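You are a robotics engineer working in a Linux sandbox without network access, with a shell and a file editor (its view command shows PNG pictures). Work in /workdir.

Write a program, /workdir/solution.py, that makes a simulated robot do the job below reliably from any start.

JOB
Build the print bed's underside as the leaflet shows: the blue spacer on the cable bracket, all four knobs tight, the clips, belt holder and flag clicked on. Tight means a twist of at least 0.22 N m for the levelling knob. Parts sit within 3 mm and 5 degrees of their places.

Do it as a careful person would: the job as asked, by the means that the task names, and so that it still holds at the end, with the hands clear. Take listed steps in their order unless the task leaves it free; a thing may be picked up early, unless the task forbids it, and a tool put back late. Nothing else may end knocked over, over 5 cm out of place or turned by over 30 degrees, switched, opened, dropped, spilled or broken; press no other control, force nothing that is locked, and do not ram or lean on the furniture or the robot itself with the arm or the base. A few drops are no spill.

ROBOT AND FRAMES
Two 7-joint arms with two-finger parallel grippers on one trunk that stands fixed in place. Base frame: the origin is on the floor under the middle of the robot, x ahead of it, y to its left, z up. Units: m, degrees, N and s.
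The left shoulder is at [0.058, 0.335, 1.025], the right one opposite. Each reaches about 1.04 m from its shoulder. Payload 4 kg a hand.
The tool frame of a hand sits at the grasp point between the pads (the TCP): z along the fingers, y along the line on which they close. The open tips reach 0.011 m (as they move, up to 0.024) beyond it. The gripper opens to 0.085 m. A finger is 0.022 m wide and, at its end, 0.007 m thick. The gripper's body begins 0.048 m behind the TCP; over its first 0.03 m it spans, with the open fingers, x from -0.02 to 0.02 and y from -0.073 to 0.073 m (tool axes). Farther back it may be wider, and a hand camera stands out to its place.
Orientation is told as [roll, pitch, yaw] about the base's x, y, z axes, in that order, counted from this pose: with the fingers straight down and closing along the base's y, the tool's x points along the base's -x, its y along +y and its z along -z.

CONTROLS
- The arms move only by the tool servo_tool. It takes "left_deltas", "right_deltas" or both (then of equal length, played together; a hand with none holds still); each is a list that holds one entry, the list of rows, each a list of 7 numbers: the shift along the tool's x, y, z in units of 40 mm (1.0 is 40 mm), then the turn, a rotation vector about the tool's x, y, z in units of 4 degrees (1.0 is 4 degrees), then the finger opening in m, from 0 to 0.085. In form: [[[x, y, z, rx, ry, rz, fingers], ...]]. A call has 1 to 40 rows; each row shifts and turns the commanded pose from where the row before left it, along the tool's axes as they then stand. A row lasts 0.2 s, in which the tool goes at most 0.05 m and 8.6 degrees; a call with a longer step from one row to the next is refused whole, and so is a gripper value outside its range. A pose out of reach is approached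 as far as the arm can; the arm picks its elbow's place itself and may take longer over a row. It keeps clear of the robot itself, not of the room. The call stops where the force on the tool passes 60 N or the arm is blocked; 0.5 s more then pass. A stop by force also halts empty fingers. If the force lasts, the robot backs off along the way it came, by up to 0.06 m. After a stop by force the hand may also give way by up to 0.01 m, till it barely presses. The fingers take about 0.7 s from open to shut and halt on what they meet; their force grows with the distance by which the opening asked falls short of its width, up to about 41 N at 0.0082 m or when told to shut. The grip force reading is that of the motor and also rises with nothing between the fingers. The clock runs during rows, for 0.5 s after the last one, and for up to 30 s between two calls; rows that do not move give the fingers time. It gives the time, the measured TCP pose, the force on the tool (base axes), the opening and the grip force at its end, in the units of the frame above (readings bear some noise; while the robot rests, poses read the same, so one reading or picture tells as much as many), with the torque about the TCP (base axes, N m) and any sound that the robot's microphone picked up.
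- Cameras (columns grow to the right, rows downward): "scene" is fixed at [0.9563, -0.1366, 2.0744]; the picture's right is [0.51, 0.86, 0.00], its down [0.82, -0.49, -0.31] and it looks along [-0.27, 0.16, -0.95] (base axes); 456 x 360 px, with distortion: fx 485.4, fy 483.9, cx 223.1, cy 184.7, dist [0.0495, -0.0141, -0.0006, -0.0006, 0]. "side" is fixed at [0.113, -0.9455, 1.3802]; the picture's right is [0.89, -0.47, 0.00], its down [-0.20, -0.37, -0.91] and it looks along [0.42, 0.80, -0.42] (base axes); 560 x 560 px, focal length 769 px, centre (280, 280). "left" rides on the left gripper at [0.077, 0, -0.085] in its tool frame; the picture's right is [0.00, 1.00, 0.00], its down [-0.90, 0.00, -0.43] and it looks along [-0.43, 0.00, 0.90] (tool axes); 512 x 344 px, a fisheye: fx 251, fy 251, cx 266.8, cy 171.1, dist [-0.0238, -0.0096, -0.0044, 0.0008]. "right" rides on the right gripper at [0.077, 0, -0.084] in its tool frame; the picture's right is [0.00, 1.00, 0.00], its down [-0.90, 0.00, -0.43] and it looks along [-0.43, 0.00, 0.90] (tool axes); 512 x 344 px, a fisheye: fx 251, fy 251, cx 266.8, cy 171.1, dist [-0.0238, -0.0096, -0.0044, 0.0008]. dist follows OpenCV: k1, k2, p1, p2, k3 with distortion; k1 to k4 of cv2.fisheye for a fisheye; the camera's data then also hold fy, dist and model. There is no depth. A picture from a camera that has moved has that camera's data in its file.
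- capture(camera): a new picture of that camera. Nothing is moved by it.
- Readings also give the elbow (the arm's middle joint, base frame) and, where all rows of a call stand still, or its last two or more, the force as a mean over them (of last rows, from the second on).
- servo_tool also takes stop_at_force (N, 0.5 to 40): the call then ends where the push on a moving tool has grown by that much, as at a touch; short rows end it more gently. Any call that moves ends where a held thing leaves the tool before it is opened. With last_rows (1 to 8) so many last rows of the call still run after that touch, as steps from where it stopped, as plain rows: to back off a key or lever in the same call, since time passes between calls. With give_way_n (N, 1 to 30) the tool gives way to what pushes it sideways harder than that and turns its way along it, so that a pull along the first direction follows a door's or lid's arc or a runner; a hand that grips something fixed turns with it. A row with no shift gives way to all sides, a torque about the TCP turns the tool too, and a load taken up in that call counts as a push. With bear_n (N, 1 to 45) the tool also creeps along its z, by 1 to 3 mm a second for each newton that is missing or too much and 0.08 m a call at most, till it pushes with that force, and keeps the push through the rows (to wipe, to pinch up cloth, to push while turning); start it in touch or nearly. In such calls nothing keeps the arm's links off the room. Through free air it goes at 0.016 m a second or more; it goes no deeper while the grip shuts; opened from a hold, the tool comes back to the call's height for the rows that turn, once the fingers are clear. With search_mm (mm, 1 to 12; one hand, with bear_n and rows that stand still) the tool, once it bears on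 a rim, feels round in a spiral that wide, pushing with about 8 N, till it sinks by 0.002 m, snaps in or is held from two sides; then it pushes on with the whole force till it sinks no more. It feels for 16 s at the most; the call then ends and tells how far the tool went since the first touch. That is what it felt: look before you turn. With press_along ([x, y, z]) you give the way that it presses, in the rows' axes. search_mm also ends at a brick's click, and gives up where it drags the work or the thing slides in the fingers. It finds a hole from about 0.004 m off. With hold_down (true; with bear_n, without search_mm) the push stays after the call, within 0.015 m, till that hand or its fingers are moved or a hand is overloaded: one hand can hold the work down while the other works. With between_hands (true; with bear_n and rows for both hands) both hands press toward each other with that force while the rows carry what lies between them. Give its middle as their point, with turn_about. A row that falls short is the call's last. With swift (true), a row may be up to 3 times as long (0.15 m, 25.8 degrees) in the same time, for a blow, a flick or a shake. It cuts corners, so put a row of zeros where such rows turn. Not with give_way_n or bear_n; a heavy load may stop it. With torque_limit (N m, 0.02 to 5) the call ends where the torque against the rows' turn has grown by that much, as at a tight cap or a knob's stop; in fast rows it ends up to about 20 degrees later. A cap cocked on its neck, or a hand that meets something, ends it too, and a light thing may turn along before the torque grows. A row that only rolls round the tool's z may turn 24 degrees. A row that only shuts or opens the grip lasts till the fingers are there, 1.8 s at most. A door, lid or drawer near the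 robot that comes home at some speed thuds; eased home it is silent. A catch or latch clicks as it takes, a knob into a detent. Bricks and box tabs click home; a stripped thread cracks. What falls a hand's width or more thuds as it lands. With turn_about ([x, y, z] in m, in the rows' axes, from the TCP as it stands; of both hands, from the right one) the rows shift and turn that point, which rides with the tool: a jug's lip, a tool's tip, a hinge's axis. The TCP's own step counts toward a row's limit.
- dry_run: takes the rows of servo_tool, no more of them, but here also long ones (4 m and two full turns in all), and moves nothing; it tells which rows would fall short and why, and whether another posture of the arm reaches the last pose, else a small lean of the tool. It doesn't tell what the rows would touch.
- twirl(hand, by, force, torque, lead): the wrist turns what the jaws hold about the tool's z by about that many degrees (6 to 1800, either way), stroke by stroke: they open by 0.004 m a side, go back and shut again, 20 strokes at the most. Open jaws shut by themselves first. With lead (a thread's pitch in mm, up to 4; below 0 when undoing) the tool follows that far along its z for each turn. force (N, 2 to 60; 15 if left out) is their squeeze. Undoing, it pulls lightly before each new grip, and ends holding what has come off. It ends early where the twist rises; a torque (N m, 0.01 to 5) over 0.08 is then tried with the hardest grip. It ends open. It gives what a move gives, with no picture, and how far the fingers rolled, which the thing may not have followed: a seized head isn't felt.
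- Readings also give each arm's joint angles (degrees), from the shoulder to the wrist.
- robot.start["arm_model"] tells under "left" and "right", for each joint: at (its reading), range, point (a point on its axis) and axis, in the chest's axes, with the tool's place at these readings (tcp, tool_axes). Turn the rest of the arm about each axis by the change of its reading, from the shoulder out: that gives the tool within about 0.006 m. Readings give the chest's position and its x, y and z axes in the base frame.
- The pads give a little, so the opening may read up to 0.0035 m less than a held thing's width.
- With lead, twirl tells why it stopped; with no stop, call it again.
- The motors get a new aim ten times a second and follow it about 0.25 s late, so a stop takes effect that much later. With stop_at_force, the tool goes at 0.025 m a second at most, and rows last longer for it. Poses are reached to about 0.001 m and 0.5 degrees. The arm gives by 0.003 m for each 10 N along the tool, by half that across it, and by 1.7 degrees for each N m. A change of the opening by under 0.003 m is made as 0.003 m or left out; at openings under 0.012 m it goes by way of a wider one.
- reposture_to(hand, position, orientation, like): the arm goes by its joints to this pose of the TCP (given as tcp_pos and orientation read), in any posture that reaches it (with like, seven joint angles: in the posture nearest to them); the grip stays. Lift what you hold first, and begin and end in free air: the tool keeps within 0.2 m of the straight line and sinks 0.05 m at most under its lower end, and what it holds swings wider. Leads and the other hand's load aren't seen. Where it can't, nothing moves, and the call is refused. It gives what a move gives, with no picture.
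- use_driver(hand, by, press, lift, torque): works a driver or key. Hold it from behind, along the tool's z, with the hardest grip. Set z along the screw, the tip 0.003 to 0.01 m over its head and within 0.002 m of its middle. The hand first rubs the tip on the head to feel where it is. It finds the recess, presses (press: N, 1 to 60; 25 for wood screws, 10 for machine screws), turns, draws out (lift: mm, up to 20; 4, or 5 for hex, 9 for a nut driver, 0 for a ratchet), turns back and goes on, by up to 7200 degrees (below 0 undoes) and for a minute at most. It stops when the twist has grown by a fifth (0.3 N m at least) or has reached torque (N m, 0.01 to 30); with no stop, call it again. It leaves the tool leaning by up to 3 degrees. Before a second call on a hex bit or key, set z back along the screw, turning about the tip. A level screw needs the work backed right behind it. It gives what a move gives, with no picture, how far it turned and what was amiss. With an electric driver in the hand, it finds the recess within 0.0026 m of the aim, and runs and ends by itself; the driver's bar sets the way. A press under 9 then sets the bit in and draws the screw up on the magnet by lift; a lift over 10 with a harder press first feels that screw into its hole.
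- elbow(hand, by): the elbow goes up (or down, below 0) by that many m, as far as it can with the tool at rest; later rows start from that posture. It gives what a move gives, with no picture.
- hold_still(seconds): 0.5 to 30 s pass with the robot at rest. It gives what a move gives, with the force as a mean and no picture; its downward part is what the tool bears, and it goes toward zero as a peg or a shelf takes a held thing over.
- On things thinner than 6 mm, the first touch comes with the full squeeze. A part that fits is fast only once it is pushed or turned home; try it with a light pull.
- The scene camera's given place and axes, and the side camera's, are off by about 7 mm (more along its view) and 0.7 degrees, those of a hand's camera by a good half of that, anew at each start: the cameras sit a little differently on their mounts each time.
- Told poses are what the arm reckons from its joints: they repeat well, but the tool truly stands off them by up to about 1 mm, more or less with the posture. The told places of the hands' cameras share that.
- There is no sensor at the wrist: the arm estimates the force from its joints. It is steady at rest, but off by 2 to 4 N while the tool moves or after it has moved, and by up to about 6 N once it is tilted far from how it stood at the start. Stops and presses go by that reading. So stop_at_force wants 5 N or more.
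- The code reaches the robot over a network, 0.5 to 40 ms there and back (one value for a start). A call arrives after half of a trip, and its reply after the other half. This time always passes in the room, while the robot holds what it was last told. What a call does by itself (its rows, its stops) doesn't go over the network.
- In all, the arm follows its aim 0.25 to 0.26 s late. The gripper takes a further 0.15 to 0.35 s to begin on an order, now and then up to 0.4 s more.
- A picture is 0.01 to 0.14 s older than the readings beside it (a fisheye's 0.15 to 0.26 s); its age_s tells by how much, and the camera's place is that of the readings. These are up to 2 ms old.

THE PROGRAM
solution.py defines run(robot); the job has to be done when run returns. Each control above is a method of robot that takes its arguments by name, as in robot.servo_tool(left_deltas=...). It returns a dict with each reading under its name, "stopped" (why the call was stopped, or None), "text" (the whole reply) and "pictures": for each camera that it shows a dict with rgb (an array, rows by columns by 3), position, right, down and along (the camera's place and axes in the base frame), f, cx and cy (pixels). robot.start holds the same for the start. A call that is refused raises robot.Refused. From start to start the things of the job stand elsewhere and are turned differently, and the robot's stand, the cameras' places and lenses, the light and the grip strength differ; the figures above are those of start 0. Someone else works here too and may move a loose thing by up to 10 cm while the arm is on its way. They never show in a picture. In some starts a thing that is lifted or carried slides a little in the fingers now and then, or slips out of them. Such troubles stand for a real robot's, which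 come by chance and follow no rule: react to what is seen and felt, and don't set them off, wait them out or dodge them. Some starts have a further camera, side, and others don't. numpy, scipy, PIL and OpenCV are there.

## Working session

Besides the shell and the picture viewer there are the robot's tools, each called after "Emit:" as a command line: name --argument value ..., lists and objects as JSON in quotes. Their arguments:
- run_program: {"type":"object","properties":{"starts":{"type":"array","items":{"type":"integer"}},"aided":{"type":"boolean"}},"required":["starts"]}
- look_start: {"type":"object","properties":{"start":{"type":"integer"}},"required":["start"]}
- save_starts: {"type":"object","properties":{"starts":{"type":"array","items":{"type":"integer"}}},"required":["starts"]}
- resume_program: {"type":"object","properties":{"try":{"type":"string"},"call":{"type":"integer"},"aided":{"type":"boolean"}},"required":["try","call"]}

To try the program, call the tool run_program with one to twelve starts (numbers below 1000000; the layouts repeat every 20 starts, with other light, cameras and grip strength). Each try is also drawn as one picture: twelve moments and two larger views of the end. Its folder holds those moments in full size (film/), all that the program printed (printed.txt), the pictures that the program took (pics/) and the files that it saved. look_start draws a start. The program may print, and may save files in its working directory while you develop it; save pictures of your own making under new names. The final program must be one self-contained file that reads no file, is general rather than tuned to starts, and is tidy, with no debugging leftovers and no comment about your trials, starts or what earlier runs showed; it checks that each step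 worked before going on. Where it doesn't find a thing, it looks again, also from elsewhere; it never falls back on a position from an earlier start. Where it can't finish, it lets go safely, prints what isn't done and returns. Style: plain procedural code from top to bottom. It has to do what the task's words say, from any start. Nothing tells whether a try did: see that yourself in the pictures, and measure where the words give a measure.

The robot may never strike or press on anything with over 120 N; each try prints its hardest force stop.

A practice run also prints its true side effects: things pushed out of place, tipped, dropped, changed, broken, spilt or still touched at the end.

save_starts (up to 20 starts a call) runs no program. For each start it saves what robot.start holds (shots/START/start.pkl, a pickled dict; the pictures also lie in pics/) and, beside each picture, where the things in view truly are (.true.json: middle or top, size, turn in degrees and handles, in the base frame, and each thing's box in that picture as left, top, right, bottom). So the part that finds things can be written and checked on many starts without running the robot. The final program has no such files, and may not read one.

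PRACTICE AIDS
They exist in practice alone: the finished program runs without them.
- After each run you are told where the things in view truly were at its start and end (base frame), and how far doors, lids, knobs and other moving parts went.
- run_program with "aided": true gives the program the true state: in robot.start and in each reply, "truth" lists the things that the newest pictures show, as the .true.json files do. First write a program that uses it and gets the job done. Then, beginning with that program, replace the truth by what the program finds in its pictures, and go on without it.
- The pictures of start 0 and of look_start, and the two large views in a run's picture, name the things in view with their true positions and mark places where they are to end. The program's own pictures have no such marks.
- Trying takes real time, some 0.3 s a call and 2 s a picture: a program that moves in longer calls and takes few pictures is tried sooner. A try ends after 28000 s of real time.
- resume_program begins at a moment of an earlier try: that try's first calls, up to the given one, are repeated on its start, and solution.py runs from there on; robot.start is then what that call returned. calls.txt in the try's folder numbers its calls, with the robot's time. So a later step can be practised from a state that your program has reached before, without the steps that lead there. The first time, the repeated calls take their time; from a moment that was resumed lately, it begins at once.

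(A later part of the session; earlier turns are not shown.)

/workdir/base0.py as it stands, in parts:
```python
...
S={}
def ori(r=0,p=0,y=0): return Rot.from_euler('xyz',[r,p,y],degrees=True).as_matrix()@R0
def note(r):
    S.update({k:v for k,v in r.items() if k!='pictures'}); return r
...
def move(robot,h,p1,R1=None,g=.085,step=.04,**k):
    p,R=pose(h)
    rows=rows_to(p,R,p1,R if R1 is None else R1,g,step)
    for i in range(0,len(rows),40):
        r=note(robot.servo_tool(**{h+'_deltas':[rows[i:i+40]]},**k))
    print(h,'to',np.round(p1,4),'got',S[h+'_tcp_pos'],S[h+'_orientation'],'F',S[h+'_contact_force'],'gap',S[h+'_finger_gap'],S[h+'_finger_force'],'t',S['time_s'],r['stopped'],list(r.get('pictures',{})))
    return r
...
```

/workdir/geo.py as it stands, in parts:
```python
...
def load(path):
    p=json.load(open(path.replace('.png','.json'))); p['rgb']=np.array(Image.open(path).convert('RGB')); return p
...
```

View /workdir/runs/002_start0/film.png

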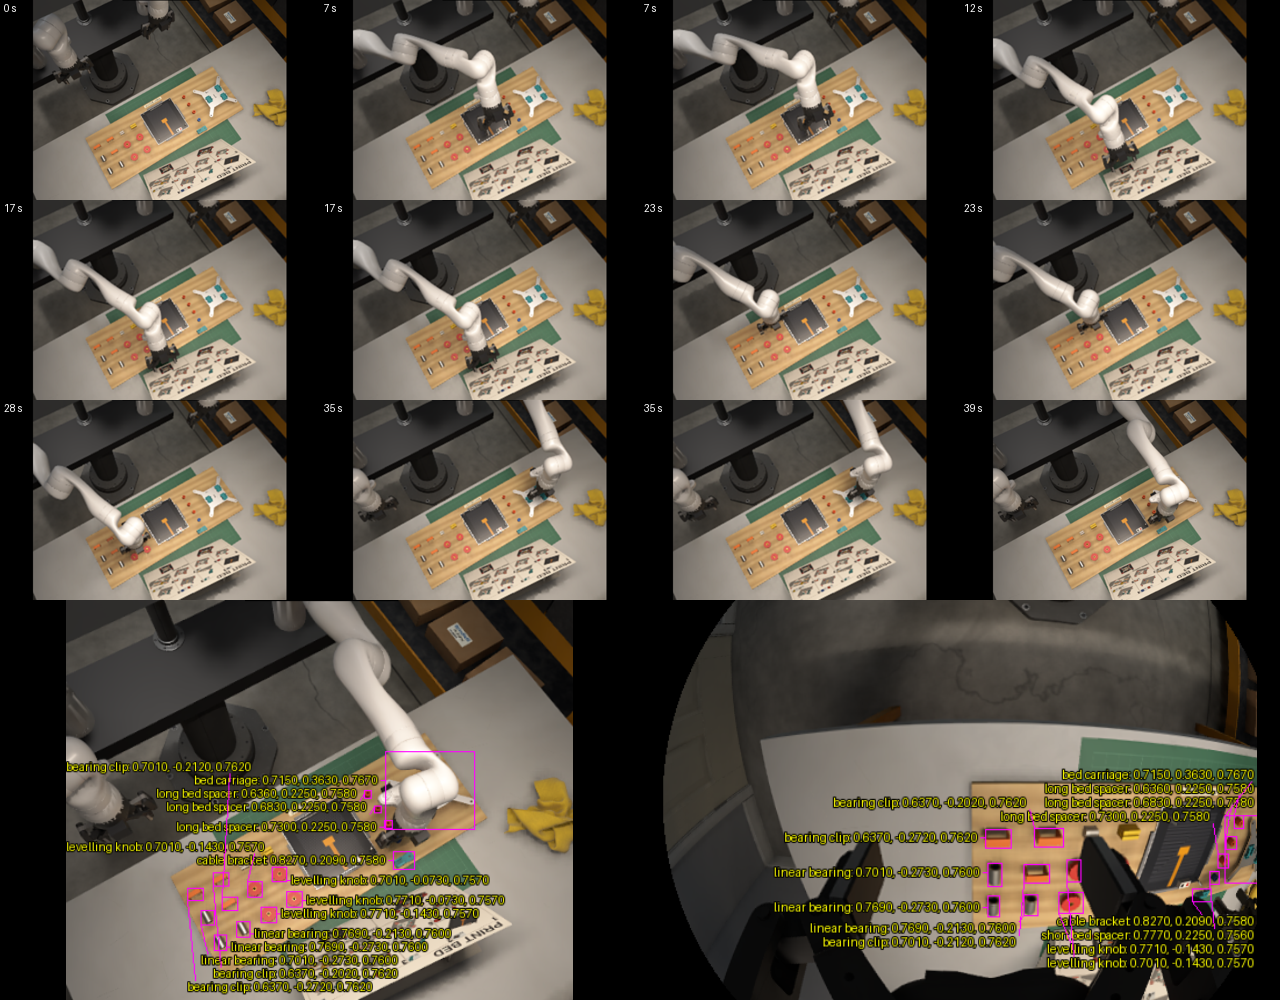

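```bash
cd /workdir; cat > sheet.py <<'E'
import sys
from PIL import Image, ImageDraw
def sheet(files,out,cols=2,scale=1.5,rot=True,crop=None):
    ims=[]
    for f in files:
        im=Image.open(f).convert('RGB')
        if crop: im=im.crop(crop)
        if rot: im=im.rotate(180)
        im=im.resize((int(im.width*scale),int(im.height*scale)),Image.BICUBIC)
        ImageDraw.Draw(im).text((3,3),f.split('/')[-1],fill=(255,255,0)); ims.append(im)
    w,h=max(i.width for i in ims),max(i.height for i in ims)
    W=Image.new('RGB',(w*cols,h*((len(ims)+cols-1)//cols)))
    for k,im in enumerate(ims): W.paste(im,((k%cols)*w,(k//cols)*h))
    W.save(out)
E
python3 -c "
from sheet import *
d='runs/002_start0/pics/'
sheet([d+f'{n:03d}_right.png' for n in (14,25)],'tmp/a.png',1,2.6,crop=(0,0,512,300))
sheet([d+f'{n:03d}_right.png' for n in (32,34,39,41)],'tmp/b.png',2,1.8)
sheet([d+f'{n:03d}_left.png' for n in (45,47,51)]+[d+'029_right.png'],'tmp/c.png',2,1.8)
"
```

```text
(no output)
```

View /workdir/tmp/a.png

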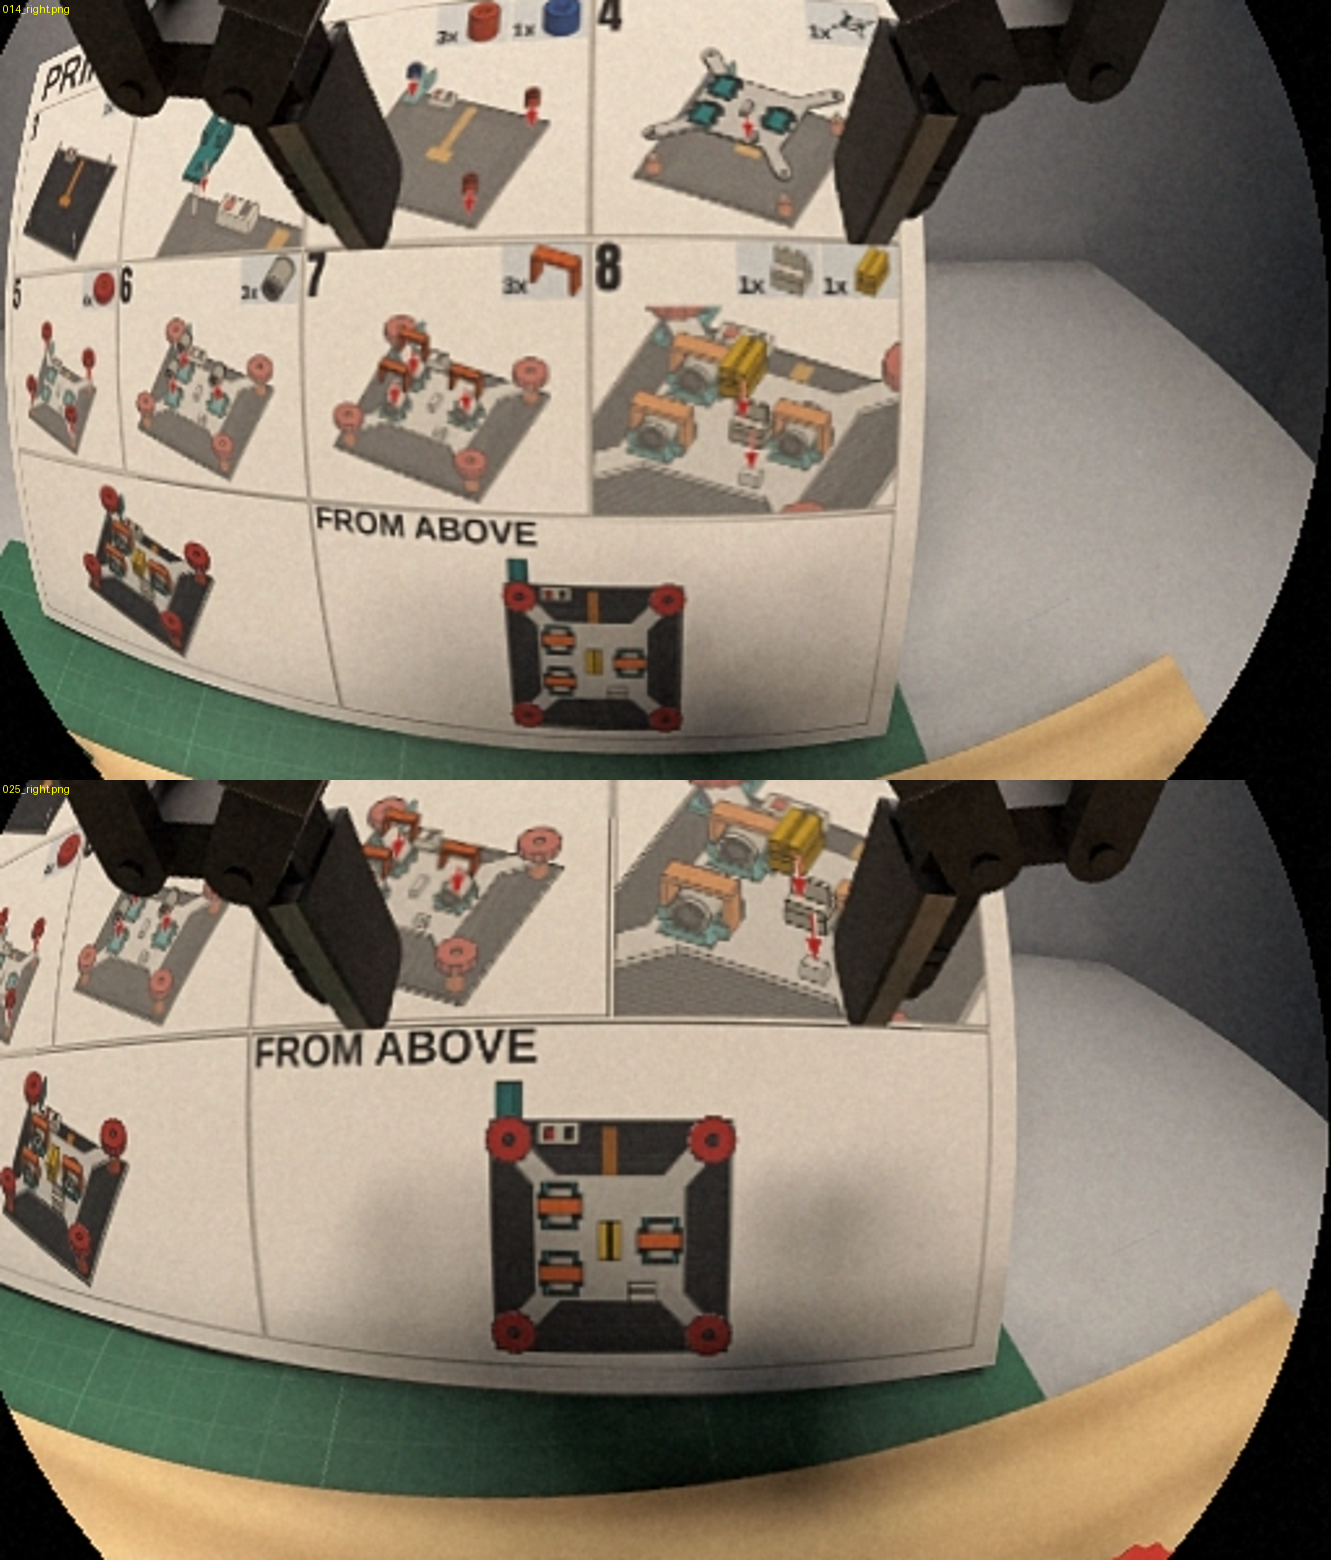

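View /workdir/tmp/b.png

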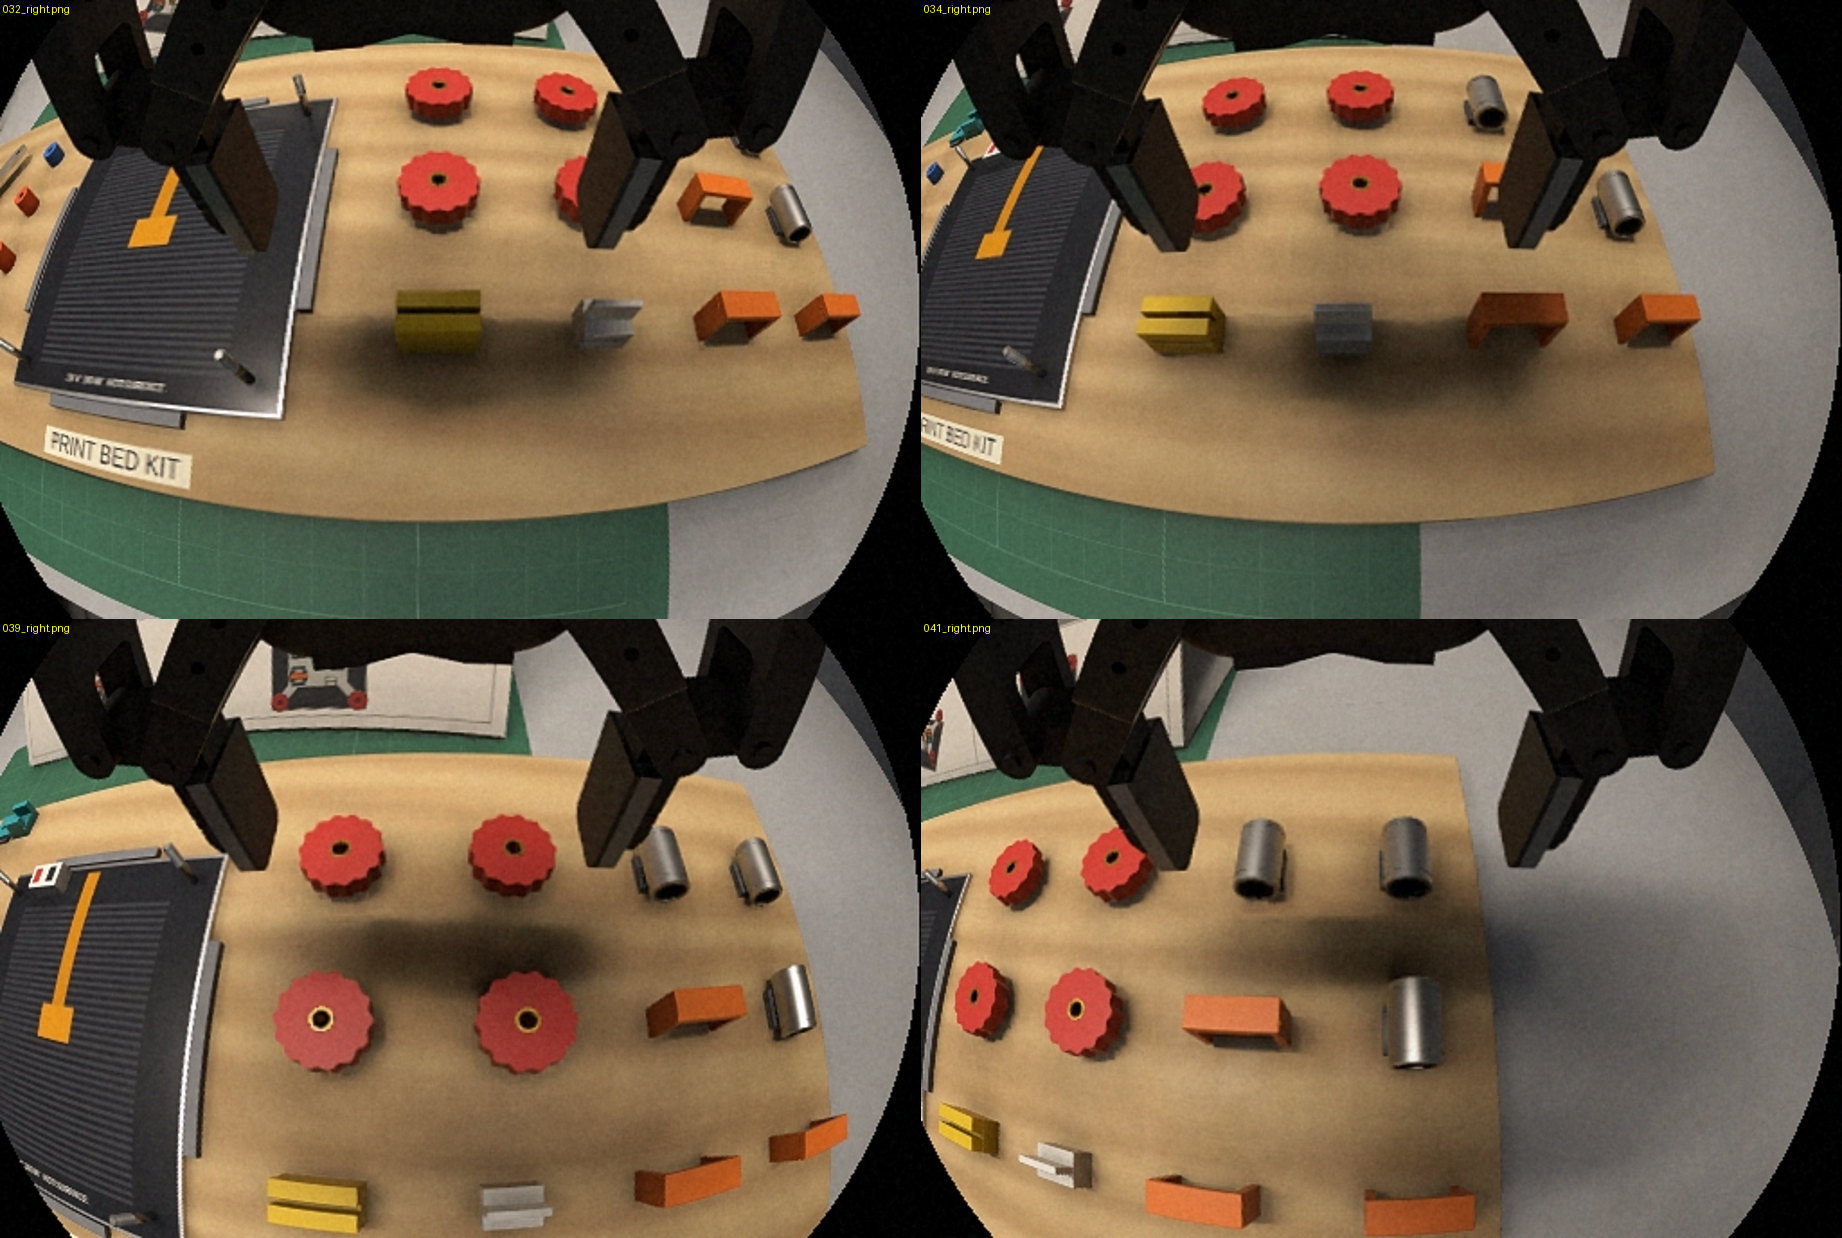

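View /workdir/tmp/c.png

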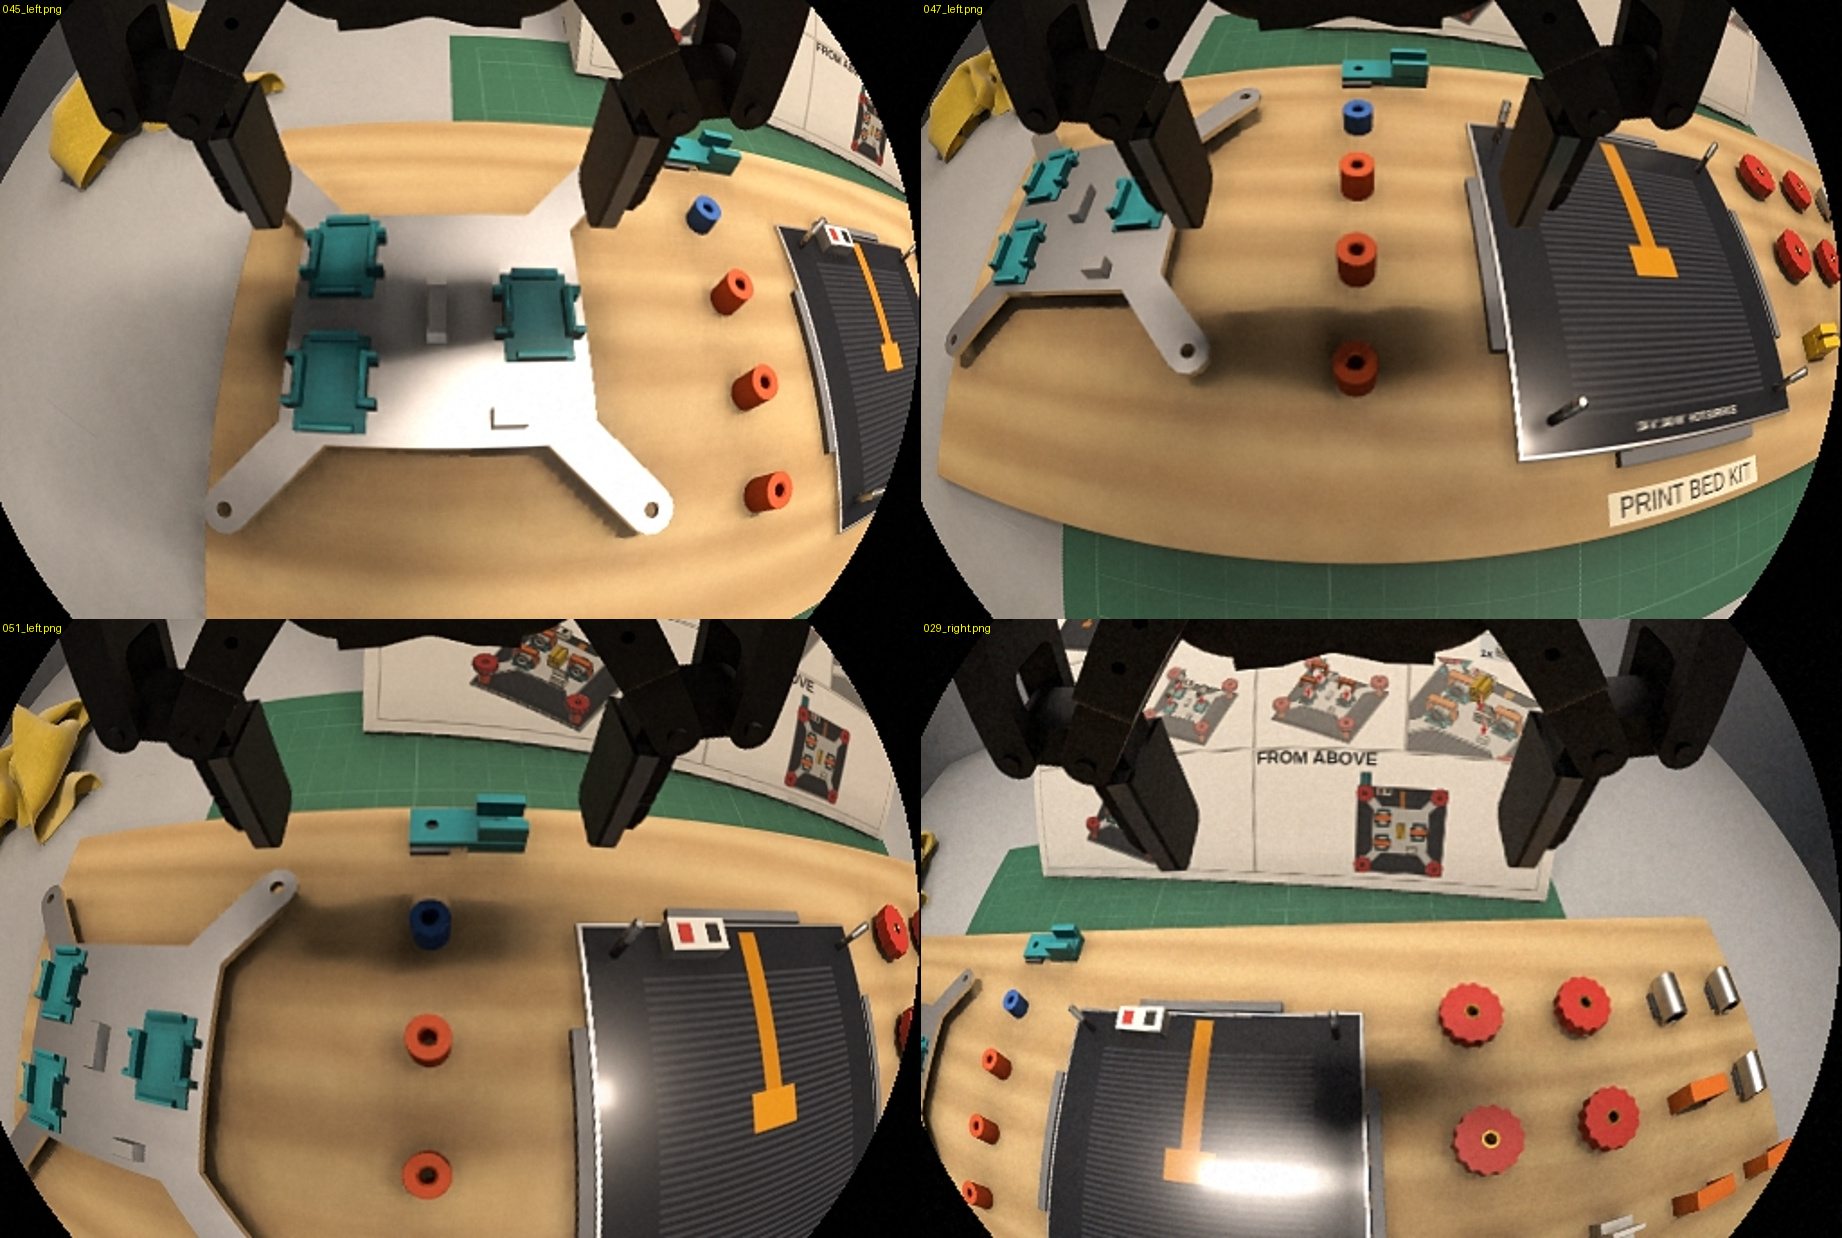

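```bash
cd /workdir
cat > kin.py <<'E'
import numpy as np,pickle
from scipy.spatial.transform import Rotation as Rot
def fk(m,q,chest=np.array([0,0,1.0249])):
    R=np.eye(3);t=np.zeros(3);pts=[];axs=[]
    for p,a,q0,qi in zip(m['point'],m['axis'],m['at'],q):
        p=np.array(p);a=np.array(a)/np.linalg.norm(a)
        pts.append(R@p+t+chest);axs.append(R@a)
        Q=Rot.from_rotvec(a*np.radians(qi-q0)).as_matrix()
        t=t+R@(p-Q@p);R=R@Q
    return R@np.array(m['tcp'])+t+chest,R@np.array(m['tool_axes']).T,np.array(pts),np.array(axs)
E
python3 - <<'E'
import sys; sys.path.insert(0,'/workdir')
from kin import *
d=pickle.load(open('/workdir/shots/0/start.pkl','rb'))
m=d['arm_model']['right']
p,R,pts,ax=fk(m,[26.1, 74.3, -27.2, 2.0, 33.1, 93.1, 151.8]); print(p,pts, np.linalg.norm(pts[5]-pts[1]),np.linalg.norm(pts[5]-p))
for i in range(1,6):
    e=pickle.load(open(f'/workdir/shots/{i}/start.pkl','rb'))
    for h in('left','right'):
        p,R,pts,ax=fk(d['arm_model'][h],e['arm_model'][h]['at']); print(np.round((p-e[h+'_tcp_pos'])*1000,1),end=' ')
    print()
for q1 in (-30,0,30):
  p,R,pts,ax=fk(m,[q1,74,0,2,0,93,150]); print(pts[1],np.linalg.norm(pts[5]-[.06,-.33,1.025]))
E
cat base0.py > solution.py; cat >> solution.py <<'E'
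def run(robot):
    note(robot.start)
    h='right'
    move(robot,'left',[.45,.4,1.05],ori())
    for i in range(3): r=move(robot,h,[.65,-.1,.85],ori())
    print(r['text'])
    def raw(row,n=1):
        r=note(robot.servo_tool(right_deltas=[[row]*n])); print(row,n,S[h+'_tcp_pos'],S[h+'_orientation'],S[h+'_contact_force'],S[h+'_torque'],S['time_s'])
    for i in range(3): raw([0,0,0,0,0,0,.085])
    for i in range(6): raw([.0003/.04,0,0,0,0,0,.085])
    for i in range(6): raw([0,.0003/.04,0,0,0,0,.085])
    for i in range(6): raw([0,-.0003/.04,0,0,0,0,.085])
    for i in range(4): raw([0,0,.0005/.04,0,0,0,.085])
    for i in range(4): raw([0,0,0,0,0,.05,.085])
    for i in range(3):
        raw([0,1,0,0,0,0,.085],3); raw([0,-1,0,0,0,0,.085],3)
    for i in range(3): raw([0,0,0,0,0,0,.085],3)
    for g in (.06,.04,.03,.02,.01,0):
        raw([0,0,0,0,0,0,g]); print(S['right_finger_gap'],S['right_finger_force']); robot.capture(camera='right')
    print(robot.dry_run(right_deltas=[[[-5,0,0,0,0,0,.085]]]))
    print(robot.hold_still(seconds=.5)['text'])
    print([k for k in dir(robot) if not k.startswith('_')])
E
```

```text
[ 0.76054413 -0.01700743  0.91765335] [[ 0.06       -0.33        0.8965    ]
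 [ 0.0623648  -0.33486906  1.0249    ]
 [ 0.24701152 -0.25145234  1.08181046]
 [ 0.42572493 -0.15757303  1.14158163]
 [ 0.60273775 -0.06090699  1.19444701]
 [ 0.69427207 -0.01397447  1.21996223]
 [ 0.73010238 -0.01552502  1.05634535]] 0.7350710216610183 0.30950258351963816
[ 0.1 -0.1  0.2] [-0.   0.2  0.1] 
[0.1 0.1 0.2] [ 0.1 -0.1  0.2] 
[-0.  -0.1  0.3] [-0.   0.2  0. ] 
[-0.   0.   0.1] [ 0.1  0.1 -0. ] 
[ 0.1  0.  -0. ] [-0.1 -0.1  0.1] 
[ 0.05727758 -0.33467851  1.0249    ] 0.735032264807003
[ 0.05998157 -0.33541292  1.0249    ] 0.7350322648070029
[ 0.06269049 -0.33469694  1.0249    ] 0.7350322648070029
```

Emit:
run_program --starts '[0]'

```text
start 0: the program ran to its end; ended at 49 s after 56 calls; force stops 0; side effects: none; picture: runs/003_start0/film.png
truly, at the start (base frame, m): cable bracket middle [0.827, 0.209, 0.758], turned -180.0 degrees; short bed spacer middle [0.777, 0.225, 0.756], turned -90.0 degrees; long bed spacer middle [0.73, 0.225, 0.758], turned -90.0 degrees; long bed spacer middle [0.683, 0.225, 0.758], turned -90.0 degrees; long bed spacer middle [0.636, 0.225, 0.758], turned -90.0 degrees; bed carriage middle [0.715, 0.363, 0.767], turned -90.0 degrees; linear bearing middle [0.769, -0.213, 0.76], turned -90.0 degrees; linear bearing middle [0.769, -0.273, 0.76], turned -90.0 degrees; linear bearing middle [0.701, -0.273, 0.76], turned -90.0 degrees; levelling knob middle [0.771, -0.073, 0.757], turned -90.0 degrees; levelling knob middle [0.771, -0.143, 0.757], turned -90.0 degrees; levelling knob middle [0.701, -0.073, 0.757], turned -90.0 degrees; levelling knob middle [0.701, -0.143, 0.757], turned -90.0 degrees; bearing clip middle [0.637, -0.202, 0.762], turned -90.0 degrees; bearing clip middle [0.637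, -0.272, 0.762], turned -90.0 degrees; bearing clip middle [0.701, -0.212, 0.762], turned -90.0 degrees
truly, at the end (base frame, m): cable bracket middle [0.827, 0.209, 0.758], turned -180.0 degrees; short bed spacer middle [0.777, 0.225, 0.756], turned -90.0 degrees; long bed spacer middle [0.73, 0.225, 0.758], turned -90.0 degrees; long bed spacer middle [0.683, 0.225, 0.758], turned -90.0 degrees; long bed spacer middle [0.636, 0.225, 0.758], turned -90.0 degrees; bed carriage middle [0.715, 0.363, 0.767], turned -90.0 degrees; linear bearing middle [0.769, -0.213, 0.76], turned -90.0 degrees; linear bearing middle [0.769, -0.273, 0.76], turned -90.0 degrees; linear bearing middle [0.701, -0.273, 0.76], turned -90.0 degrees; levelling knob middle [0.771, -0.073, 0.757], turned -90.0 degrees; levelling knob middle [0.771, -0.143, 0.757], turned -90.0 degrees; levelling knob middle [0.701, -0.073, 0.757], turned -90.0 degrees; levelling knob middle [0.701, -0.143, 0.757], turned -90.0 degrees; bearing clip middle [0.637, -0.202, 0.762], turned -90.0 degrees; bearing clip middle [0.637, -0.272, 0.762], turned -90.0 degrees; bearing clip middle [0.701, -0.212, 0.762], turned -90.0 degrees
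, -0.0983, 0.848] [-0.3, 0.1, -0.6] [-0.1, -0.4, 0.2] [0.17, 0.07, -0.1] 37.1
[0, 0, 0, 0, 0, 0, 0.085] 3 [0.6489, -0.1, 0.8477] [-0.3, 0.1, -0.7] [0.5, 0.4, 0.7] [-0.07, 0.18, -0.02] 39.0
[0, 0, 0, 0, 0, 0, 0.085] 3 [0.6489, -0.0997, 0.8478] [-0.3, 0.1, -0.7] [0.6, 0.4, 0.6] [-0.04, 0.2, -0.03] 40.1
[0, 0, 0, 0, 0, 0, 0.085] 3 [0.6489, -0.0997, 0.8478] [-0.3, 0.1, -0.7] [0.6, 0.4, 0.6] [-0.06, 0.19, -0.03] 41.2
[0, 0, 0, 0, 0, 0, 0.06] 1 [0.6489, -0.0997, 0.8478] [-0.3, 0.1, -0.7] [0.6, 0.4, 0.6] [-0.05, 0.2, -0.01] 42.3
0.0603 0.0
[0, 0, 0, 0, 0, 0, 0.04] 1 [0.6489, -0.0998, 0.8478] [-0.3, 0.1, -0.7] [0.6, 0.5, 0.6] [-0.06, 0.18, -0.01] 43.6
0.04 0.2
[0, 0, 0, 0, 0, 0, 0.03] 1 [0.6489, -0.0997, 0.8478] [-0.3, 0.1, -0.7] [0.5, 0.4, 0.6] [-0.05, 0.18, -0.02] 44.7
0.0299 0.0
[0, 0, 0, 0, 0, 0, 0.02] 1 [0.6489, -0.0997, 0.8478] [-0.3, 0.1, -0.7] [0.5, 0.4, 0.6] [-0.04, 0.19, -0.02] 45.8
0.02 0.1
[0, 0, 0, 0, 0, 0, 0.01] 1 [0.6489, -0.0997, 0.8478] [-0.3, 0.1, -0.7] [0.6, 0.3, 0.6] [-0.04, 0.19, -0.02] 46.8
0.0099 0.0
[0, 0, 0, 0, 0, 0, 0] 1 [0.6489, -0.0997, 0.8478] [-0.3, 0.1, -0.7] [0.5, 0.3, 0.6] [-0.02, 0.19, -0.02] 47.9
0.0 31.2
{'stopped': None, 'text': 'right hand would fall short: row 1 (row 1: joint 4 at its end (1 is at the shoulder); short by 0.102 m and 0.0 degrees; no clear posture reaches the last pose from here; it does with the tool turned by [0.0, -30.0, 0.0] degrees about the base axes)', 'right hand would fall short': 'row 1 (row 1: joint 4 at its end (1 is at the shoulder); short by 0.102 m and 0.0 degrees; no clear posture reaches the last pose from here; it does with the tool turned by [0.0, -30.0, 0.0] degrees about the base axes)', 'pictures': {}}
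time_s: 48.9
left_tcp_pos: [0.4499, 0.3992, 1.0506]
left_orientation: [-0.1, 0.0, 0.0]
left_contact_force: [0.5, -0.2, -1.0]
left_mean force: [0.53, -0.25, -0.92]
left_torque: [0.01, 0.15, 0.07]
left_finger_gap: 0.0853
left_finger_force: 0.1
left_joint angles: [-55.5, 24.8, -66.8, 89.9, 22.9, 80.5, 166.9]
left_elbow: [0.1488, 0.4759, 1.4092]
right_tcp_pos: [0.6489, -0.0997, 0.8478]
right_orientation: [-0.3, 0.1, -0.7]
right_contact_force: [0.5, 0.3, 0.5]
right_mean force: [0.56, 0.33, 0.57]
right_torque: [-0.04, 0.19, -0.02]
right_finger_gap: 0.0
right_finger_force: 30.6
right_joint angles: [8.6, 58.1, -32.6, 56.4, 28.9, 72.6, 142.5]
right_elbow: [0.4121, -0.2829, 1.2501]
chest position: [0.0, -0.0, 1.0249]
chest axes: [[1.0, 0.0, 0.0], [0.0, 1.0, 0.0], [0.0, 0.0, 1.0]]
['Refused', 'start']
```

```bash
cd /workdir; sed -n '1,4p;20,58p' runs/003_start0/printed.txt | cut -c1-170
```

```text
left to [0.45 0.4  1.05] got [0.4501, 0.4, 1.0506] [-0.1, 0.0, 0.0] F [1.6, 0.4, 0.5] gap 0.0853 0.1 t 2.5 None []
right to [ 0.65 -0.1   0.85] got [0.6507, -0.0994, 0.8506] [0.1, -0.1, 0.0] F [-0.1, -1.3, 1.8] gap 0.0853 0.1 t 4.8 None []
right to [ 0.65 -0.1   0.85] got [0.6491, -0.1008, 0.8495] [0.1, -0.1, 0.0] F [1.2, 0.6, 1.7] gap 0.0853 0.0 t 5.5 None []
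right to [ 0.65 -0.1   0.85] got [0.6502, -0.0997, 0.8499] [-0.3, 0.2, 0.0] F [-0.2, -0.1, 0.7] gap 0.0853 0.0 t 6.2 None []
right_joint angles: [8.2, 58.6, -34.3, 55.6, 30.3, 73.6, 142.7]
right_elbow: [0.415, -0.2849, 1.247]
right joints allow a turn about the tool's z of: [360.0, -40.0]
chest position: [0.0, -0.0, 1.0249]
chest axes: [[1.0, 0.0, 0.0], [0.0, 1.0, 0.0], [0.0, 0.0, 1.0]]
[0, 0, 0, 0, 0, 0, 0.085] 1 [0.6501, -0.0996, 0.8498] [-0.3, 0.2, 0.0] [-0.2, -0.1, 0.8] [0.1, 0.11, -0.09] 6.9
[0, 0, 0, 0, 0, 0, 0.085] 1 [0.6502, -0.0996, 0.85] [-0.3, 0.2, 0.0] [-0.2, -0.2, 0.7] [0.12, 0.12, -0.09] 7.6
[0, 0, 0, 0, 0, 0, 0.085] 1 [0.6501, -0.0997, 0.8499] [-0.3, 0.2, 0.0] [-0.1, -0.1, 0.8] [0.09, 0.14, -0.11] 8.3
[0.007499999999999999, 0, 0, 0, 0, 0, 0.085] 1 [0.6501, -0.0996, 0.8499] [-0.3, 0.2, 0.0] [-0.2, -0.1, 0.8] [0.09, 0.13, -0.09] 9.0
[0.007499999999999999, 0, 0, 0, 0, 0, 0.085] 1 [0.6501, -0.0997, 0.8499] [-0.3, 0.2, 0.0] [-0.2, 0.0, 0.8] [0.07, 0.14, -0.1] 9.7
[0.007499999999999999, 0, 0, 0, 0, 0, 0.085] 1 [0.6492, -0.0999, 0.8502] [-0.3, 0.2, 0.0] [1.1, -0.1, -0.9] [0.1, 0.22, 0.02] 10.4
[0.007499999999999999, 0, 0, 0, 0, 0, 0.085] 1 [0.6495, -0.0998, 0.8498] [-0.3, 0.2, 0.0] [0.9, 0.0, 0.0] [-0.01, 0.08, 0.05] 11.2
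[0.007499999999999999, 0, 0, 0, 0, 0, 0.085] 1 [0.6495, -0.0998, 0.8498] [-0.3, 0.2, 0.0] [0.8, -0.1, 0.0] [0.01, 0.05, 0.05] 11.9
[0.007499999999999999, 0, 0, 0, 0, 0, 0.085] 1 [0.6495, -0.0998, 0.8499] [-0.3, 0.2, 0.0] [1.0, 0.1, 0.0] [-0.01, 0.08, 0.05] 12.6
[0, 0.007499999999999999, 0, 0, 0, 0, 0.085] 1 [0.6483, -0.0989, 0.8502] [-0.3, 0.2, 0.0] [0.4, -0.7, -0.3] [0.05, 0.11, 0.03] 13.3
[0, 0.007499999999999999, 0, 0, 0, 0, 0.085] 1 [0.6484, -0.099, 0.8502] [-0.3, 0.2, 0.0] [0.4, -0.7, -0.2] [0.05, 0.09, 0.02] 14.0
[0, 0.007499999999999999, 0, 0, 0, 0, 0.085] 1 [0.6484, -0.099, 0.8501] [-0.3, 0.2, 0.0] [0.4, -0.7, -0.3] [0.07, 0.11, 0.02] 14.7
[0, 0.007499999999999999, 0, 0, 0, 0, 0.085] 1 [0.6484, -0.099, 0.8502] [-0.3, 0.2, 0.0] [0.4, -0.6, -0.2] [0.06, 0.1, 0.03] 15.4
[0, 0.007499999999999999, 0, 0, 0, 0, 0.085] 1 [0.649, -0.0981, 0.8498] [-0.3, 0.2, 0.0] [-0.2, -0.4, -0.7] [0.1, 0.05, 0.02] 16.1
[0, 0.007499999999999999, 0, 0, 0, 0, 0.085] 1 [0.6491, -0.0982, 0.8498] [-0.3, 0.2, 0.0] [-0.2, -0.4, -0.7] [0.08, 0.06, 0.02] 16.8
[0, -0.007499999999999999, 0, 0, 0, 0, 0.085] 1 [0.6491, -0.0982, 0.8499] [-0.3, 0.2, 0.0] [-0.2, -0.5, -0.6] [0.1, 0.05, 0.03] 17.5
[0, -0.007499999999999999, 0, 0, 0, 0, 0.085] 1 [0.6491, -0.0982, 0.8499] [-0.3, 0.2, 0.0] [-0.1, -0.3, -0.6] [0.09, 0.06, 0.03] 18.2
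[0, -0.007499999999999999, 0, 0, 0, 0, 0.085] 1 [0.6485, -0.0993, 0.8501] [-0.3, 0.2, 0.0] [-0.3, 0.8, 0.0] [-0.11, 0.08, 0.06] 18.9
[0, -0.007499999999999999, 0, 0, 0, 0, 0.085] 1 [0.6485, -0.0992, 0.8502] [-0.3, 0.2, 0.0] [-0.3, 0.7, -0.1] [-0.11, 0.1, 0.07] 19.6
[0, -0.007499999999999999, 0, 0, 0, 0, 0.085] 1 [0.6485, -0.0992, 0.8501] [-0.3, 0.2, 0.0] [-0.1, 0.8, -0.1] [-0.1, 0.11, 0.06] 20.4
[0, -0.007499999999999999, 0, 0, 0, 0, 0.085] 1 [0.6485, -0.0992, 0.8501] [-0.3, 0.2, 0.0] [-0.1, 0.9, -0.1] [-0.11, 0.12, 0.07] 21.1
[0, 0, 0.0125, 0, 0, 0, 0.085] 1 [0.6485, -0.0992, 0.8501] [-0.3, 0.2, 0.0] [-0.2, 0.8, -0.1] [-0.12, 0.1, 0.05] 21.8
[0, 0, 0.0125, 0, 0, 0, 0.085] 1 [0.648, -0.0999, 0.849] [-0.3, 0.2, 0.0] [0.0, 0.5, -0.4] [-0.01, 0.18, 0.06] 22.5
[0, 0, 0.0125, 0, 0, 0, 0.085] 1 [0.6491, -0.0999, 0.8491] [-0.3, 0.2, 0.0] [0.5, 0.6, -1.5] [-0.22, 0.33, 0.1] 23.2
[0, 0, 0.0125, 0, 0, 0, 0.085] 1 [0.6489, -0.0998, 0.8482] [-0.3, 0.2, 0.0] [0.4, 0.2, -0.8] [-0.1, 0.32, 0.07] 23.9
[0, 0, 0, 0, 0, 0.05, 0.085] 1 [0.649, -0.0998, 0.8483] [-0.3, 0.2, 0.0] [0.5, 0.3, -0.7] [-0.1, 0.31, 0.08] 24.6
[0, 0, 0, 0, 0, 0.05, 0.085] 1 [0.649, -0.0997, 0.8483] [-0.3, 0.2, -0.5] [0.8, -0.1, -0.6] [0.02, 0.32, 0.12] 25.3
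[0, 0, 0, 0, 0, 0.05, 0.085] 1 [0.649, -0.0998, 0.8484] [-0.3, 0.2, -0.5] [0.8, 0.0, -0.5] [0.0, 0.3, 0.13] 26.0
[0, 0, 0, 0, 0, 0.05, 0.085] 1 [0.649, -0.0997, 0.8483] [-0.3, 0.2, -0.5] [0.7, -0.1, -0.5] [0.03, 0.31, 0.1] 26.7
[0, 1, 0, 0, 0, 0, 0.085] 3 [0.6499, 0.0199, 0.8481] [-0.2, 0.2, -0.7] [-1.4, -0.9, -0.3] [0.15, -0.21, -0.04] 28.6
[0, -1, 0, 0, 0, 0, 0.085] 3 [0.648, -0.0997, 0.8483] [-0.3, 0.1, -0.7] [-0.1, -0.6, 0.0] [-0.03, -0.03, -0.08] 30.4
[0, 1, 0, 0, 0, 0, 0.085] 3 [0.6511, 0.0198, 0.8477] [-0.4, 0.2, -0.8] [-1.0, -0.2, -0.5] [0.03, -0.13, -0.06] 31.5
[0, -1, 0, 0, 0, 0, 0.085] 3 [0.6482, -0.0982, 0.8475] [-0.3, 0.1, -0.6] [0.2, 0.3, 0.2] [-0.06, 0.13, 0.05] 33.4
[0, 1, 0, 0, 0, 0, 0.085] 3 [0.6505, 0.0194, 0.8486] [-0.2, 0.2, -0.7] [-0.3, 0.5, -0.8] [-0.09, 0.25, 0.08] 35.3
```

```bash
cd /workdir
cat > base0.py <<'E'
import numpy as np, pickle
from scipy.spatial.transform import Rotation as Rot
R0=np.diag([-1.,1,-1])
S={}; CMD={}; G={'left':.085,'right':.085}
SH={'left':np.array([.06,.335,1.025]),'right':np.array([.06,-.335,1.025])}
def ori(r=0,p=0,y=0): return Rot.from_euler('xyz',[r,p,y],degrees=True).as_matrix()@R0
def note(r):
    S.update({k:v for k,v in r.items() if k!='pictures'}); return r
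def pose(h): return np.array(S[h+'_tcp_pos']),ori(*S[h+'_orientation'])
def wrist(h,p,R): return np.linalg.norm(np.array(p)-.3095*R[:,2]-SH[h])
def lean(h,p,R,lim=.72):
    d=np.array(p)-SH[h]; ax=np.cross(d,[0,0,1]); ax/=np.linalg.norm(ax)
    for a in np.arange(0,60,.25):
        Q=Rot.from_rotvec(ax*np.radians(a)).as_matrix()@R
        if wrist(h,p,Q)<=lim: return Q
    raise Exception('unreachable')
def rows_to(p,R,p1,R1,g,step=.04,turn=7):
    rv=Rot.from_matrix(R.T@R1).as_rotvec(); d=np.asarray(p1)-p
    n=int(max(1,np.ceil(np.linalg.norm(d)/step),np.ceil(np.degrees(np.linalg.norm(rv))/turn)))
    rows=[]
    for i in range(n):
        rows.append([*(R.T@d/n/.04),*(np.degrees(rv)/n/4),g]); R=R@Rot.from_rotvec(rv/n).as_matrix()
    return [[float(v) for v in r] for r in rows]
def show(h,r,tag=''):
    extra={k:v for k,v in r.items() if k not in('text','pictures','truth','stopped','time_s','chest position','chest axes') and not k.startswith(('left_','right_')) and 'allow a turn' not in k}
    print(f"[{S['n']}] {tag} {h[0]}",S[h+'_tcp_pos'],S[h+'_orientation'],'F',S[h+'_contact_force'],'T',S[h+'_torque'],'gap',S[h+'_finger_gap'],S[h+'_finger_force'],'q7',S[h+'_joint angles'][6],'t',S['time_s'],r['stopped'] or '',extra or '')
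def call(robot,name,**k):
    S['n']=S.get('n',0)+1
    return note(getattr(robot,name)(**k))
def move(robot,h,p1,R1=None,g=None,step=.04,turn=7,still=0,quiet=False,**k):
    if h not in CMD: CMD[h]=pose(h)
    if g is not None: G[h]=g
    p,R=CMD[h]; R1=R if R1 is None else R1
    rows=rows_to(p,R,p1,R1,G[h],step,turn)+[[0,0,0,0,0,0,G[h]]]*still
    for i in range(0,len(rows),40):
        r=call(robot,'servo_tool',**{h+'_deltas':[rows[i:i+40]]},**k)
        if r['stopped']: break
    CMD[h]=(np.array(p1,float),R1)
    if r['stopped'] or k.get('bear_n') or np.linalg.norm(pose(h)[0]-p1)>.004: CMD[h]=pose(h)
    if not quiet: show(h,r,'to '+str(np.round(p1,4)))
    return r
def grip(robot,h,g,n=1):
    G[h]=g; r=call(robot,'servo_tool',**{h+'_deltas':[[[0,0,0,0,0,0,g]]*n]}); show(h,r,f'grip {g}'); return r
CAM=np.array([.077,0,-.085]); ALONG=np.array([-.43,0,.903])
LOG=[]
def snap(robot,h):
    r=call(robot,'capture',camera=h); p=dict(r['pictures'][h]); p['hand']=h; p['n']=S['n']
    if h in G: p['tcp']=S[h+'_tcp_pos']; p['ori']=S[h+'_orientation']; p['gap']=S[h+'_finger_gap']; p['q']=S[h+'_joint angles']
    LOG.append(p); pickle.dump(LOG,open('log.pkl','wb')); return p
def look(robot,h,target,R,dist,g=.085):
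    Q=R
    for i in range(60):
        p=np.array(target)-Q@ALONG*dist-Q@CAM
        if wrist(h,p,Q)<=.722: break
        d=p-SH[h]; ax=np.cross(d,[0,0,1]); ax/=np.linalg.norm(ax)
        Q=Rot.from_rotvec(ax*np.radians(1)).as_matrix()@Q
    if p[2]<.812 or (p+Q@CAM)[2]<.82: print('low',p,p+Q@CAM); p[2]+=max(.812-p[2],.82-(p+Q@CAM)[2])
    move(robot,h,p,Q,g,still=1)
    return snap(robot,h)
E
cat base0.py > solution.py; cat >> solution.py <<'E'
def run(robot):
    note(robot.start)
    move(robot,'left',[.45,.42,1.0],ori())
    h='right'
    move(robot,h,[.6,-.15,.9],ori())
    for t,o,d in [((.69,-.16),(0,0,0),.26),((.735,-.11),(0,0,0),.16),((.64,-.10),(0,-45,0),.15),((.64,-.24),(0,-45,0),.15),((.73,-.24),(0,-40,0),.17),((.70,.07),(0,-15,0),.24),((.65,.03),(0,-40,0),.18),
                  ((.70,.07),(0,-10,-45),.24),((.68,-.16),(0,-10,-45),.2),((.70,.05),(0,0,-90),.23),((.70,-.13),(0,0,-90),.17),((.64,-.11),(0,-35,-90),.15),((.66,-.25),(0,-35,-90),.16),((.64,-.11),(0,25,-90),.17),((.70,-.24),(0,25,-90),.17),
                  ((.66,-.15),(0,0,-135),.2),((.66,-.15),(0,0,-180),.2),((.68,.04),(0,15,-180),.24),((.64,-.12),(0,25,-180),.16),((.66,-.15),(0,0,-90),.24)]:
        look(robot,h,[*t,.76],ori(*o),d)
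    move(robot,h,[.5,-.35,1.0],ori())
    h='left'
    move(robot,h,[.6,.3,.9],ori())
    for t,o,d in [((.70,.25),(0,0,0),.27),((.715,.36),(0,0,0),.16),((.69,.36),(0,-45,0),.17),((.82,.21),(0,-45,0),.15),((.82,.21),(0,-15,0),.15),((.79,.14),(0,-35,0),.16),((.70,.08),(0,-10,0),.23),((.65,.17),(0,-45,0),.16),
                  ((.70,.1),(0,-10,45),.23),((.715,.36),(0,-20,45),.17),((.715,.36),(0,0,90),.17),((.715,.35),(0,-40,90),.17),((.80,.21),(0,0,90),.17),((.70,.12),(0,20,90),.22),((.715,.36),(0,25,90),.18),
                  ((.70,.3),(0,0,135),.22),((.70,.36),(0,20,180),.18),((.68,.15),(0,15,180),.24),((.68,.25),(0,0,90),.26)]:
        look(robot,h,[*t,.76],ori(*o),d)
    for g in (.085,.06,.04,.02,0):
        move(robot,h,[.62,.26,.84],ori(0,0,0),g,still=3); snap(robot,h)
E
```

```text
(no output)
```

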